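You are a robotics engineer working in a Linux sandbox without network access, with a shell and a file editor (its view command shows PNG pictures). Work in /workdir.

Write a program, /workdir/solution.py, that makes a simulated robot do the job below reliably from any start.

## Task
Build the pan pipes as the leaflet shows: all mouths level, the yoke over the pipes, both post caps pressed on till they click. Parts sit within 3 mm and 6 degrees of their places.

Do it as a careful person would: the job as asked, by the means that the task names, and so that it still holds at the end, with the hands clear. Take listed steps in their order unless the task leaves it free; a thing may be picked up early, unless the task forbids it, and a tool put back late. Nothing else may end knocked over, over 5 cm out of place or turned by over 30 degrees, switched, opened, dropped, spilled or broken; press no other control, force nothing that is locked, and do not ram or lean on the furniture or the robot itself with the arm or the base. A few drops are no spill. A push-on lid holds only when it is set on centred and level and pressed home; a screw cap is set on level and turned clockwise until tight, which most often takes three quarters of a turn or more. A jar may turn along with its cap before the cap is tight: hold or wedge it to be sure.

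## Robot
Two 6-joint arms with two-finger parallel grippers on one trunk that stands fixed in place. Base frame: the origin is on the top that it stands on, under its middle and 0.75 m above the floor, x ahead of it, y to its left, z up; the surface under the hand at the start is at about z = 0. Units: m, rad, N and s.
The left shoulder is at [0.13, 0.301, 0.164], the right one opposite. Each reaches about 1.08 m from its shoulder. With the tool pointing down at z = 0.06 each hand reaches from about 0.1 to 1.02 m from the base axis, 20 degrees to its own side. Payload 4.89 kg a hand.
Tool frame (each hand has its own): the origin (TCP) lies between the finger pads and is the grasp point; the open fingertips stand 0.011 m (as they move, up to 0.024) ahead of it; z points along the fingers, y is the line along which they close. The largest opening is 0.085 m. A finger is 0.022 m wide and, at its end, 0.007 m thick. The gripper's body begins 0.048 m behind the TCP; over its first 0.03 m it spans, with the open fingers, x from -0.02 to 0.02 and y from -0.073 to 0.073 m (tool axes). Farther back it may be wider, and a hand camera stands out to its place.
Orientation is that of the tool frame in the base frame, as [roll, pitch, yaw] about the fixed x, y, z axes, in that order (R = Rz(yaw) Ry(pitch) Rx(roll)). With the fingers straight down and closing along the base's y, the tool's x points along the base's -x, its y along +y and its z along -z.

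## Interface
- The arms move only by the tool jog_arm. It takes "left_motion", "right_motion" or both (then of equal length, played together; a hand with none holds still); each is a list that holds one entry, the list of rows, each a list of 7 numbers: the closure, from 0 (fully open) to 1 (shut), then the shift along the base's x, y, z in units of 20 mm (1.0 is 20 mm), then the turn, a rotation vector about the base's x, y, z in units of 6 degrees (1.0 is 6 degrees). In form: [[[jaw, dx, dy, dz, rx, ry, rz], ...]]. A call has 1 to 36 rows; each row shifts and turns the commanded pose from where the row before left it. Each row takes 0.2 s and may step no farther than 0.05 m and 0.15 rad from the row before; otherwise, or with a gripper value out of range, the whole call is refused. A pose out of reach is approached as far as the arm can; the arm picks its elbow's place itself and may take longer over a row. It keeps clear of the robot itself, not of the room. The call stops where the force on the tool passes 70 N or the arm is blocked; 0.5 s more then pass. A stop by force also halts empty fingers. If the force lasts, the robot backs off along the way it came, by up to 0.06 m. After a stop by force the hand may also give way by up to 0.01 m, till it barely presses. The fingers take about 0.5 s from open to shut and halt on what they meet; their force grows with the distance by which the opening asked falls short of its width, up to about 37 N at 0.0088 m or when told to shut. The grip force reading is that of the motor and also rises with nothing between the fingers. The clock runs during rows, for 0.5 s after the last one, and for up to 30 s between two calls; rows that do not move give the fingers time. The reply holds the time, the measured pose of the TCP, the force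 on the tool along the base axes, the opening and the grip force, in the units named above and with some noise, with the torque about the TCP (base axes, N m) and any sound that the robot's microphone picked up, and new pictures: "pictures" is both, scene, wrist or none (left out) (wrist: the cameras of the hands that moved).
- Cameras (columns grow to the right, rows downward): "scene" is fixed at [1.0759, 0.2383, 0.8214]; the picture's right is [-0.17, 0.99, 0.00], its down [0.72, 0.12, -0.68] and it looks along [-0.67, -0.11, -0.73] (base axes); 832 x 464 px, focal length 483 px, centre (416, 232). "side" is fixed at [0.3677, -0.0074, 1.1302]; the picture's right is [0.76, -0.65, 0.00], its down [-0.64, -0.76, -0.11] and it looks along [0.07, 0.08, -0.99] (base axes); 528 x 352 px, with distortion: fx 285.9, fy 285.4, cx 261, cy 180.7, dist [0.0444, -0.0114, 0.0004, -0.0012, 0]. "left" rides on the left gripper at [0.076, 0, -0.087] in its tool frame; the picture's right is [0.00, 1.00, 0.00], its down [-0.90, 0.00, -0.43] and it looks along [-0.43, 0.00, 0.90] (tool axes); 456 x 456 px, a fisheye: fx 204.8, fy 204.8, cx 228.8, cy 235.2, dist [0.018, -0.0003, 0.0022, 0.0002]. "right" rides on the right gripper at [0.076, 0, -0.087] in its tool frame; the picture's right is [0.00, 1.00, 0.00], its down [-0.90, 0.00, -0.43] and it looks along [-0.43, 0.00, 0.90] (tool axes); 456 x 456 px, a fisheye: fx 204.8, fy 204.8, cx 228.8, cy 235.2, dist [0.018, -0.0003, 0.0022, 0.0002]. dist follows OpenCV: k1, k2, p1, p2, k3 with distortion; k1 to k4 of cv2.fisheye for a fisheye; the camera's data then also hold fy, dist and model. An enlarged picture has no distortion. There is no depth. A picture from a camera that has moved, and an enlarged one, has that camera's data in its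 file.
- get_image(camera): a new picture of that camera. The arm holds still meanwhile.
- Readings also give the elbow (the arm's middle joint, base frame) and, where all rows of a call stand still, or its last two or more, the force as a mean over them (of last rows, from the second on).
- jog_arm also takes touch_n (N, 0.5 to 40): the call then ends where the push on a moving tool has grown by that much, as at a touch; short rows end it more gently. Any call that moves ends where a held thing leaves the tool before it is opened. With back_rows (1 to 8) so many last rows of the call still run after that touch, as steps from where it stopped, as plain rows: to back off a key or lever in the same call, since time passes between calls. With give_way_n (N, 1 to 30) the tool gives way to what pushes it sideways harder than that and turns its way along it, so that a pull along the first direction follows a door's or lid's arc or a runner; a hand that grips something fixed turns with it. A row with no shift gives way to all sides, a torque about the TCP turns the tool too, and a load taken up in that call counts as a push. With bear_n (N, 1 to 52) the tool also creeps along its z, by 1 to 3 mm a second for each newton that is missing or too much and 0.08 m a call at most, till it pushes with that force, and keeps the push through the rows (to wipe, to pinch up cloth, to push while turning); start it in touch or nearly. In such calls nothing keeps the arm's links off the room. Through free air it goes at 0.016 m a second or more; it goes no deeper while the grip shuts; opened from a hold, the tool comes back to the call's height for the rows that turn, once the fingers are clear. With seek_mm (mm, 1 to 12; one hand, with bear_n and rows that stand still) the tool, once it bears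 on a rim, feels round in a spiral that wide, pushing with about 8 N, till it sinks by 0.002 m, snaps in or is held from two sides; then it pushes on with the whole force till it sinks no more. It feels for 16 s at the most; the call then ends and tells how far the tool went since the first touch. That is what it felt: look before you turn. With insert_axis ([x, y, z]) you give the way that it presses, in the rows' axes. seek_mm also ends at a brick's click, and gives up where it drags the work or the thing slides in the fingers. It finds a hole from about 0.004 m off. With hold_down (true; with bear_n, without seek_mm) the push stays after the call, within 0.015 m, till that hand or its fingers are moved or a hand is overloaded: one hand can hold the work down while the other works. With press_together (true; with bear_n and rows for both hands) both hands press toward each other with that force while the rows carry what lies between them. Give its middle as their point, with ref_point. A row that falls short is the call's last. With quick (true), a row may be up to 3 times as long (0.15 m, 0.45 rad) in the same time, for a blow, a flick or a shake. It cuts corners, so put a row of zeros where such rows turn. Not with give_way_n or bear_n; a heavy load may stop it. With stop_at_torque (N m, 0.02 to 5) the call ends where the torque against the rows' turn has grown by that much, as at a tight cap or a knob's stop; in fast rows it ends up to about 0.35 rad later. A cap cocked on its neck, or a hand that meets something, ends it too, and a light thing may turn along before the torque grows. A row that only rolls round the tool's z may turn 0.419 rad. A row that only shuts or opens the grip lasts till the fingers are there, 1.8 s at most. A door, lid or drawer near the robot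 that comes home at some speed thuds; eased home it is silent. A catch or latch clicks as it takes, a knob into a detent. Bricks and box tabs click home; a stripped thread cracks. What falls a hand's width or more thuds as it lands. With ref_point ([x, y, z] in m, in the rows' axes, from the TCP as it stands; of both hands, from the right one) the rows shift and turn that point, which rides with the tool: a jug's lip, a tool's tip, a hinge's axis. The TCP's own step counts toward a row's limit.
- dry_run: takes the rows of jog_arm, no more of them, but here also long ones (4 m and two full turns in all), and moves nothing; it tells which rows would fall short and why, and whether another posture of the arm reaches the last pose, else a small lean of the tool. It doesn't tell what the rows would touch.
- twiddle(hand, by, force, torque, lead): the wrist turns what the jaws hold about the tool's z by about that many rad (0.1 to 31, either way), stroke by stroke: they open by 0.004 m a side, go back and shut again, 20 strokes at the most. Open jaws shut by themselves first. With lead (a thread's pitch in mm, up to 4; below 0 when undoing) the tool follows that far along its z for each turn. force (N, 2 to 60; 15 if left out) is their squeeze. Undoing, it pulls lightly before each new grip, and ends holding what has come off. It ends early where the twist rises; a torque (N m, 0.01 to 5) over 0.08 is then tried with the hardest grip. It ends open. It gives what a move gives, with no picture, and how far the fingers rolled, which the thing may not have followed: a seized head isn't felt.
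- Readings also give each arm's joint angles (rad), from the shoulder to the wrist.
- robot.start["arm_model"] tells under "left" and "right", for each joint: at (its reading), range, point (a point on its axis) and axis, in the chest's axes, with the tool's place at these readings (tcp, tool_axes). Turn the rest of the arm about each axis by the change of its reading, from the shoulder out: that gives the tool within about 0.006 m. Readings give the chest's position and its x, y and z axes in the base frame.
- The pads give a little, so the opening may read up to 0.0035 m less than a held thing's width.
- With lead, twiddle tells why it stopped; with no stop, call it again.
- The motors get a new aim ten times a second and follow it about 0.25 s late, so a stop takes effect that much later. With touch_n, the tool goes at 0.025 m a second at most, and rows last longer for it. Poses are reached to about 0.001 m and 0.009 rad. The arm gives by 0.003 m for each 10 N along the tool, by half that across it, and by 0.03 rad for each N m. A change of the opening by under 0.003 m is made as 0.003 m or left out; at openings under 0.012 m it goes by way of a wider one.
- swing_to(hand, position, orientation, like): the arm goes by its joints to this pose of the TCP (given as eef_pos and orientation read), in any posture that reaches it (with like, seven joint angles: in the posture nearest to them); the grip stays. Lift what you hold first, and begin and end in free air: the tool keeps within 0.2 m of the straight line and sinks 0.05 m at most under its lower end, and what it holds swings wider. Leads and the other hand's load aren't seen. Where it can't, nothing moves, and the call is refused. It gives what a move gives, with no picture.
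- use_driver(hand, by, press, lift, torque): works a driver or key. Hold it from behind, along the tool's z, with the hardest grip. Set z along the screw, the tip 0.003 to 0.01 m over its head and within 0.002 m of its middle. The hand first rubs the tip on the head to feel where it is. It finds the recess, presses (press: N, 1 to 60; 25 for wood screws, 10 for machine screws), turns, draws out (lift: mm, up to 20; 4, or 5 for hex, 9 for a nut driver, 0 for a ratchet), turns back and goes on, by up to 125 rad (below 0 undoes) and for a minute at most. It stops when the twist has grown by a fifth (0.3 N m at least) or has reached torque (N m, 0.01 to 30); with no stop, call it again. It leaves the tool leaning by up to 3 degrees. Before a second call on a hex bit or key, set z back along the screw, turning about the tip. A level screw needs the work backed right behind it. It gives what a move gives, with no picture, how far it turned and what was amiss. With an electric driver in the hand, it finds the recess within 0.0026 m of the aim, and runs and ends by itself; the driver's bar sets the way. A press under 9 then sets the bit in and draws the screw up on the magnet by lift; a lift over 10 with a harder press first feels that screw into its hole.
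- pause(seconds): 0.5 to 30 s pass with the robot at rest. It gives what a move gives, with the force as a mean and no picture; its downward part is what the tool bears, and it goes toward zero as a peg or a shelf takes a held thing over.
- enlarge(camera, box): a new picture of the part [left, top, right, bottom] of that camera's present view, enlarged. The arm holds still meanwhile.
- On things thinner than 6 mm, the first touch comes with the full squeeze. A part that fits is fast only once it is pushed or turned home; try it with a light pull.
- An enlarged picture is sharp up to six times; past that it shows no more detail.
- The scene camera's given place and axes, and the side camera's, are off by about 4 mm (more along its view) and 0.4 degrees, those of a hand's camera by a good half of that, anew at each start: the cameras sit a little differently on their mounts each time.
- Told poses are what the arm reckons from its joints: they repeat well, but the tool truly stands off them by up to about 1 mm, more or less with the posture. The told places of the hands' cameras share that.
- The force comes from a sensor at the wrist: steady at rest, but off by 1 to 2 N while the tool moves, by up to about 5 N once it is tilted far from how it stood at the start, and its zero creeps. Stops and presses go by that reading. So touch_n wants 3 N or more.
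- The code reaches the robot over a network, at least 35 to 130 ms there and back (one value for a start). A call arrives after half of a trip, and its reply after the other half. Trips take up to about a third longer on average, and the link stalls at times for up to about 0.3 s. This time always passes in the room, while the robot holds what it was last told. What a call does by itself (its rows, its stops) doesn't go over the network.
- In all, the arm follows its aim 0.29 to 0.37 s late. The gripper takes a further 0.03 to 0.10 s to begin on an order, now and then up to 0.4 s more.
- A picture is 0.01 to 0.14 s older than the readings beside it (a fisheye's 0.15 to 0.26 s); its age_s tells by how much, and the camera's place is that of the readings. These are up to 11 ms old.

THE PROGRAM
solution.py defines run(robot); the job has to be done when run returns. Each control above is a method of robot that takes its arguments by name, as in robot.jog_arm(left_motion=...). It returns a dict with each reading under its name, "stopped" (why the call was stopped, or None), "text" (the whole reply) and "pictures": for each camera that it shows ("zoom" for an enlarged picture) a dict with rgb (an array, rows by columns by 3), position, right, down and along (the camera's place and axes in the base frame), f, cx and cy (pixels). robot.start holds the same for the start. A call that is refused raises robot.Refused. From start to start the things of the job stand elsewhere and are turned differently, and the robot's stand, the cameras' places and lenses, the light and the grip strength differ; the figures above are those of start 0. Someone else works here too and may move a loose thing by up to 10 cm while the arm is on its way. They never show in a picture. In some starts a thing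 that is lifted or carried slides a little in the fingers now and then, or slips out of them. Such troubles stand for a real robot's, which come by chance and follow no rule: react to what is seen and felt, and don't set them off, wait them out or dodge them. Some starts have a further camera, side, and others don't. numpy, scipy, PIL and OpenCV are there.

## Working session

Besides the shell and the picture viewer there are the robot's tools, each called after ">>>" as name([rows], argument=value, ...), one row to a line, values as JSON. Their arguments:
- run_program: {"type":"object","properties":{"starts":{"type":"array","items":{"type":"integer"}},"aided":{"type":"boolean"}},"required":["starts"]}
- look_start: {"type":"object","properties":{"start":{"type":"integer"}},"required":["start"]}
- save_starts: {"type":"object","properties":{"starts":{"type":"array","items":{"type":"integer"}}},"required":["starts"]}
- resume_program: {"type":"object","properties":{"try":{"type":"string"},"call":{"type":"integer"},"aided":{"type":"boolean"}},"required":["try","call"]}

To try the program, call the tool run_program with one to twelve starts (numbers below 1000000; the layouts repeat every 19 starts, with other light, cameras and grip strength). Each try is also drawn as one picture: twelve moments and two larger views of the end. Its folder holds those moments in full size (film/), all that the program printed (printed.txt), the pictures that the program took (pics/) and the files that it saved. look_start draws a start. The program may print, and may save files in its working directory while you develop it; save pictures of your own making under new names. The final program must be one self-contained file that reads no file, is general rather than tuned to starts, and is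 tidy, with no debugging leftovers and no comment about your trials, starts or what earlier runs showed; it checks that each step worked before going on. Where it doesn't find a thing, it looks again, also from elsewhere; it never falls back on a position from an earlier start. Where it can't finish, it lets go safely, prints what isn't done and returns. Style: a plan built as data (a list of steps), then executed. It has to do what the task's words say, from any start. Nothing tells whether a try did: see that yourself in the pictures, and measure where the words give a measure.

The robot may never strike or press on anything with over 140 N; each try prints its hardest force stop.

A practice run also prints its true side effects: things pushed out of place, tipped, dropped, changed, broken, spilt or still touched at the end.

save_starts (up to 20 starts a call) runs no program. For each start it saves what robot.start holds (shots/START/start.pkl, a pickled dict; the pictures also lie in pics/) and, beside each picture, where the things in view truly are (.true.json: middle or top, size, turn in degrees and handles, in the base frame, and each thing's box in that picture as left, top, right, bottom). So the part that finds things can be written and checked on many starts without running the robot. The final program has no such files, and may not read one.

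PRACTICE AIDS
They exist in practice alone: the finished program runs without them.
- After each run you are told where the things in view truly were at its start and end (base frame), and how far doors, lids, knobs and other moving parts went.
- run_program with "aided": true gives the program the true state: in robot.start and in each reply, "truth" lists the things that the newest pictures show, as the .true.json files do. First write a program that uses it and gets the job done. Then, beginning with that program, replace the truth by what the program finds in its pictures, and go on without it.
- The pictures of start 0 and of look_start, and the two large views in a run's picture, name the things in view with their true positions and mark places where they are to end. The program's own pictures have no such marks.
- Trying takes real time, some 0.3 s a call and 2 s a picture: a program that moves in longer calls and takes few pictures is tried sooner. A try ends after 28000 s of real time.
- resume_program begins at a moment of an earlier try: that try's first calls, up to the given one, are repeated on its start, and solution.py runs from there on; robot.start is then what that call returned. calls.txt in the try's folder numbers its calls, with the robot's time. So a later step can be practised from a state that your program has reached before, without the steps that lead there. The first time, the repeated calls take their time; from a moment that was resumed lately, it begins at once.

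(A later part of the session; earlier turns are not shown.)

```bash
cd /workdir && ls && wc -l solution.py && diff -r src src_ctx9c && echo same_src && ls runs | tail -12 && cat runs/044_start147/printed.txt && ls runs/044_start147 runs/044_start147/film
```

```text
__pycache__
build.sh
capset.py
dev
dev.py
devlib.py
dropset.py
ed.py
examset.py
fallset.py
final_043.py
graspset.py
heldset.py
lib0.py
mont.py
mouthset.py
pics
pk.py
rec.sh
runs
shots
showheld.py
solution.py
src
src_ctx2
src_ctx3
src_ctx4
src_ctx5
src_ctx6a
src_ctx7
src_ctx8a
src_ctx9a
src_ctx9b
src_ctx9c
start0
summ.sh
surveyset.py
v
1789 solution.py
same_src
043_start139
043_start140
044_start141
044_start142
044_start143
044_start144
044_start145
044_start146
044_start147
044_start148
044_start149
044_start150
Trying to put on the second cap: the part slipped out of the fingers.
Trying to put on the second cap: something lies in the way beside the post cap.
Trying to put on the second cap: the post cap is out of reach.
Trying to put on the second cap: the post cap is out of reach.
Trying to put on the second cap: the post cap is out of reach.
Trying to put on the second cap: the post cap is out of reach.
Trying to put on the second cap: the post cap is out of reach.
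Trying to put on the second cap: the post cap is out of reach.
Not done: put on the second cap; press the second cap till it clicks; lift the hand clear
runs/044_start147:
calls.txt
film
film.png
pics
printed.txt
solution.py

runs/044_start147/film:
00_0s.png
01_42s.png
02_71s.png
03_116s.png
04_172s.png
05_242s.png
06_302s.png
07_423s.png
08_593s.png
09_773s.png
10_860s.png
11_976s.png
```

View /workdir/runs/044_start147/film.png

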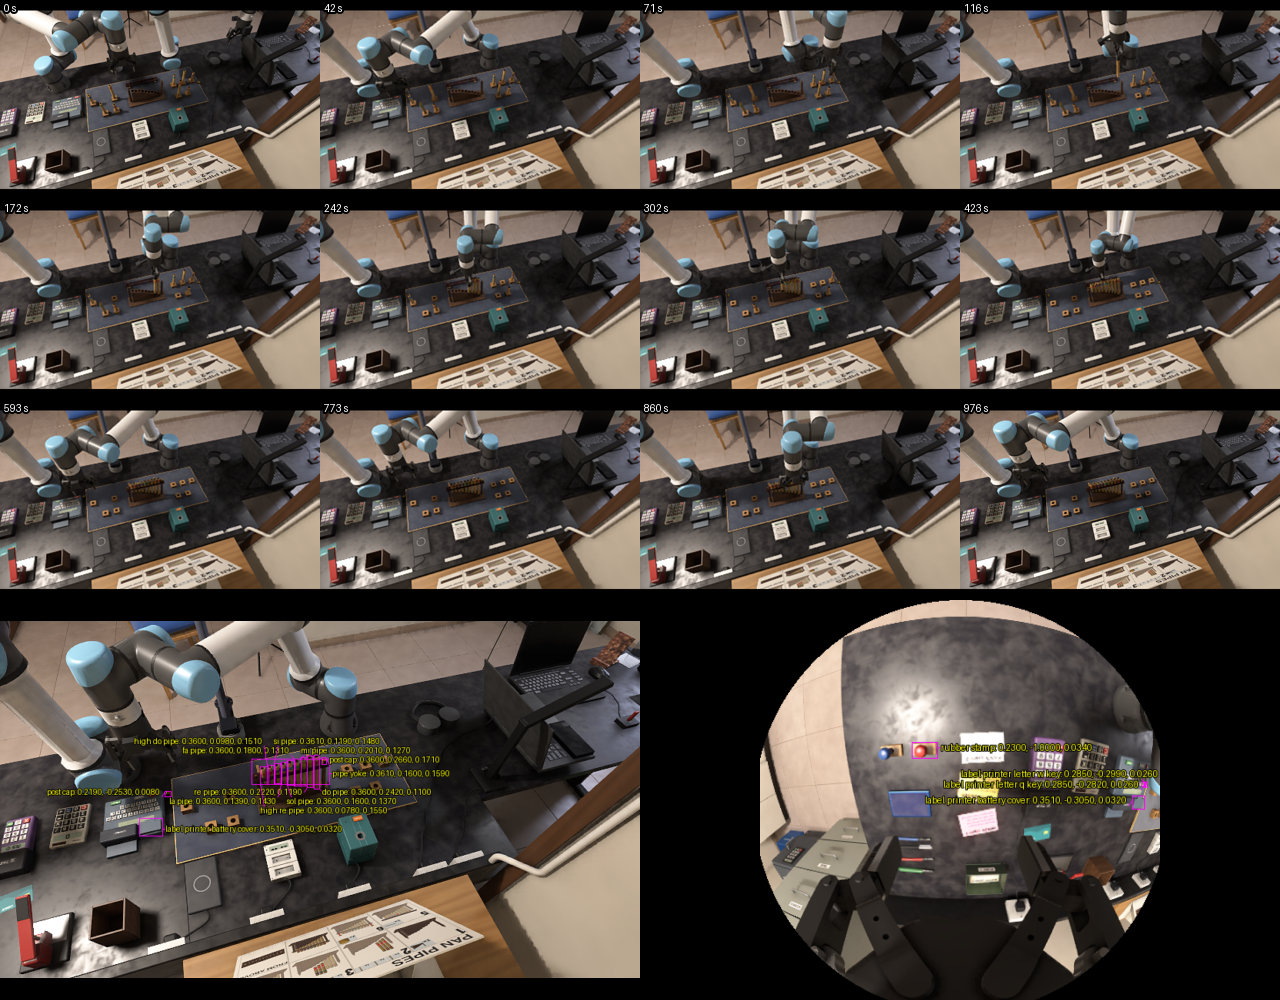

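```bash
cd /workdir && for d in runs/044_start*; do cmp -s solution.py $d/solution.py && echo "$d same" || echo "$d DIFFERS"; sed 's/^/    /' $d/printed.txt | uniq -c; done; python3 -m py_compile solution.py && echo compiles; grep -nE "open\(|truth|pickle|imread|imwrite|np\.load|np\.save|time\.sleep" solution.py; grep -nE "^(import|from) " solution.py
```

```text
runs/044_start141 same
      1     The pan pipes are built.
runs/044_start142 same
      1     Trying to put on the first cap: the post cap is not where it was.
      1     The pan pipes are built.
runs/044_start143 same
      1     The pan pipes are built.
runs/044_start144 same
      1     The pan pipes are built.
runs/044_start145 same
      1     Trying to put on the first cap: the post cap is not where it was.
      1     The pan pipes are built.
runs/044_start146 same
      1     Trying to set in the re pipe: the part slipped out of the fingers.
      1     The pan pipes are built.
runs/044_start147 same
      1     Trying to put on the second cap: the part slipped out of the fingers.
      1     Trying to put on the second cap: something lies in the way beside the post cap.
      6     Trying to put on the second cap: the post cap is out of reach.
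      1     Not done: put on the second cap; press the second cap till it clicks; lift the hand clear
runs/044_start148 same
      1     The pan pipes are built.
runs/044_start149 same
      1     The pan pipes are built.
runs/044_start150 same
      1     Trying to put on the first cap: the post cap is not where it was.
      1     The pan pipes are built.
compiles
6:import collections
7:import functools
8:import itertools
10:import cv2
11:import numpy as np
12:from scipy import ndimage
13:from scipy.optimize import least_squares, linear_sum_assignment
14:from scipy.spatial import cKDTree
15:from scipy.spatial.transform import Rotation
```

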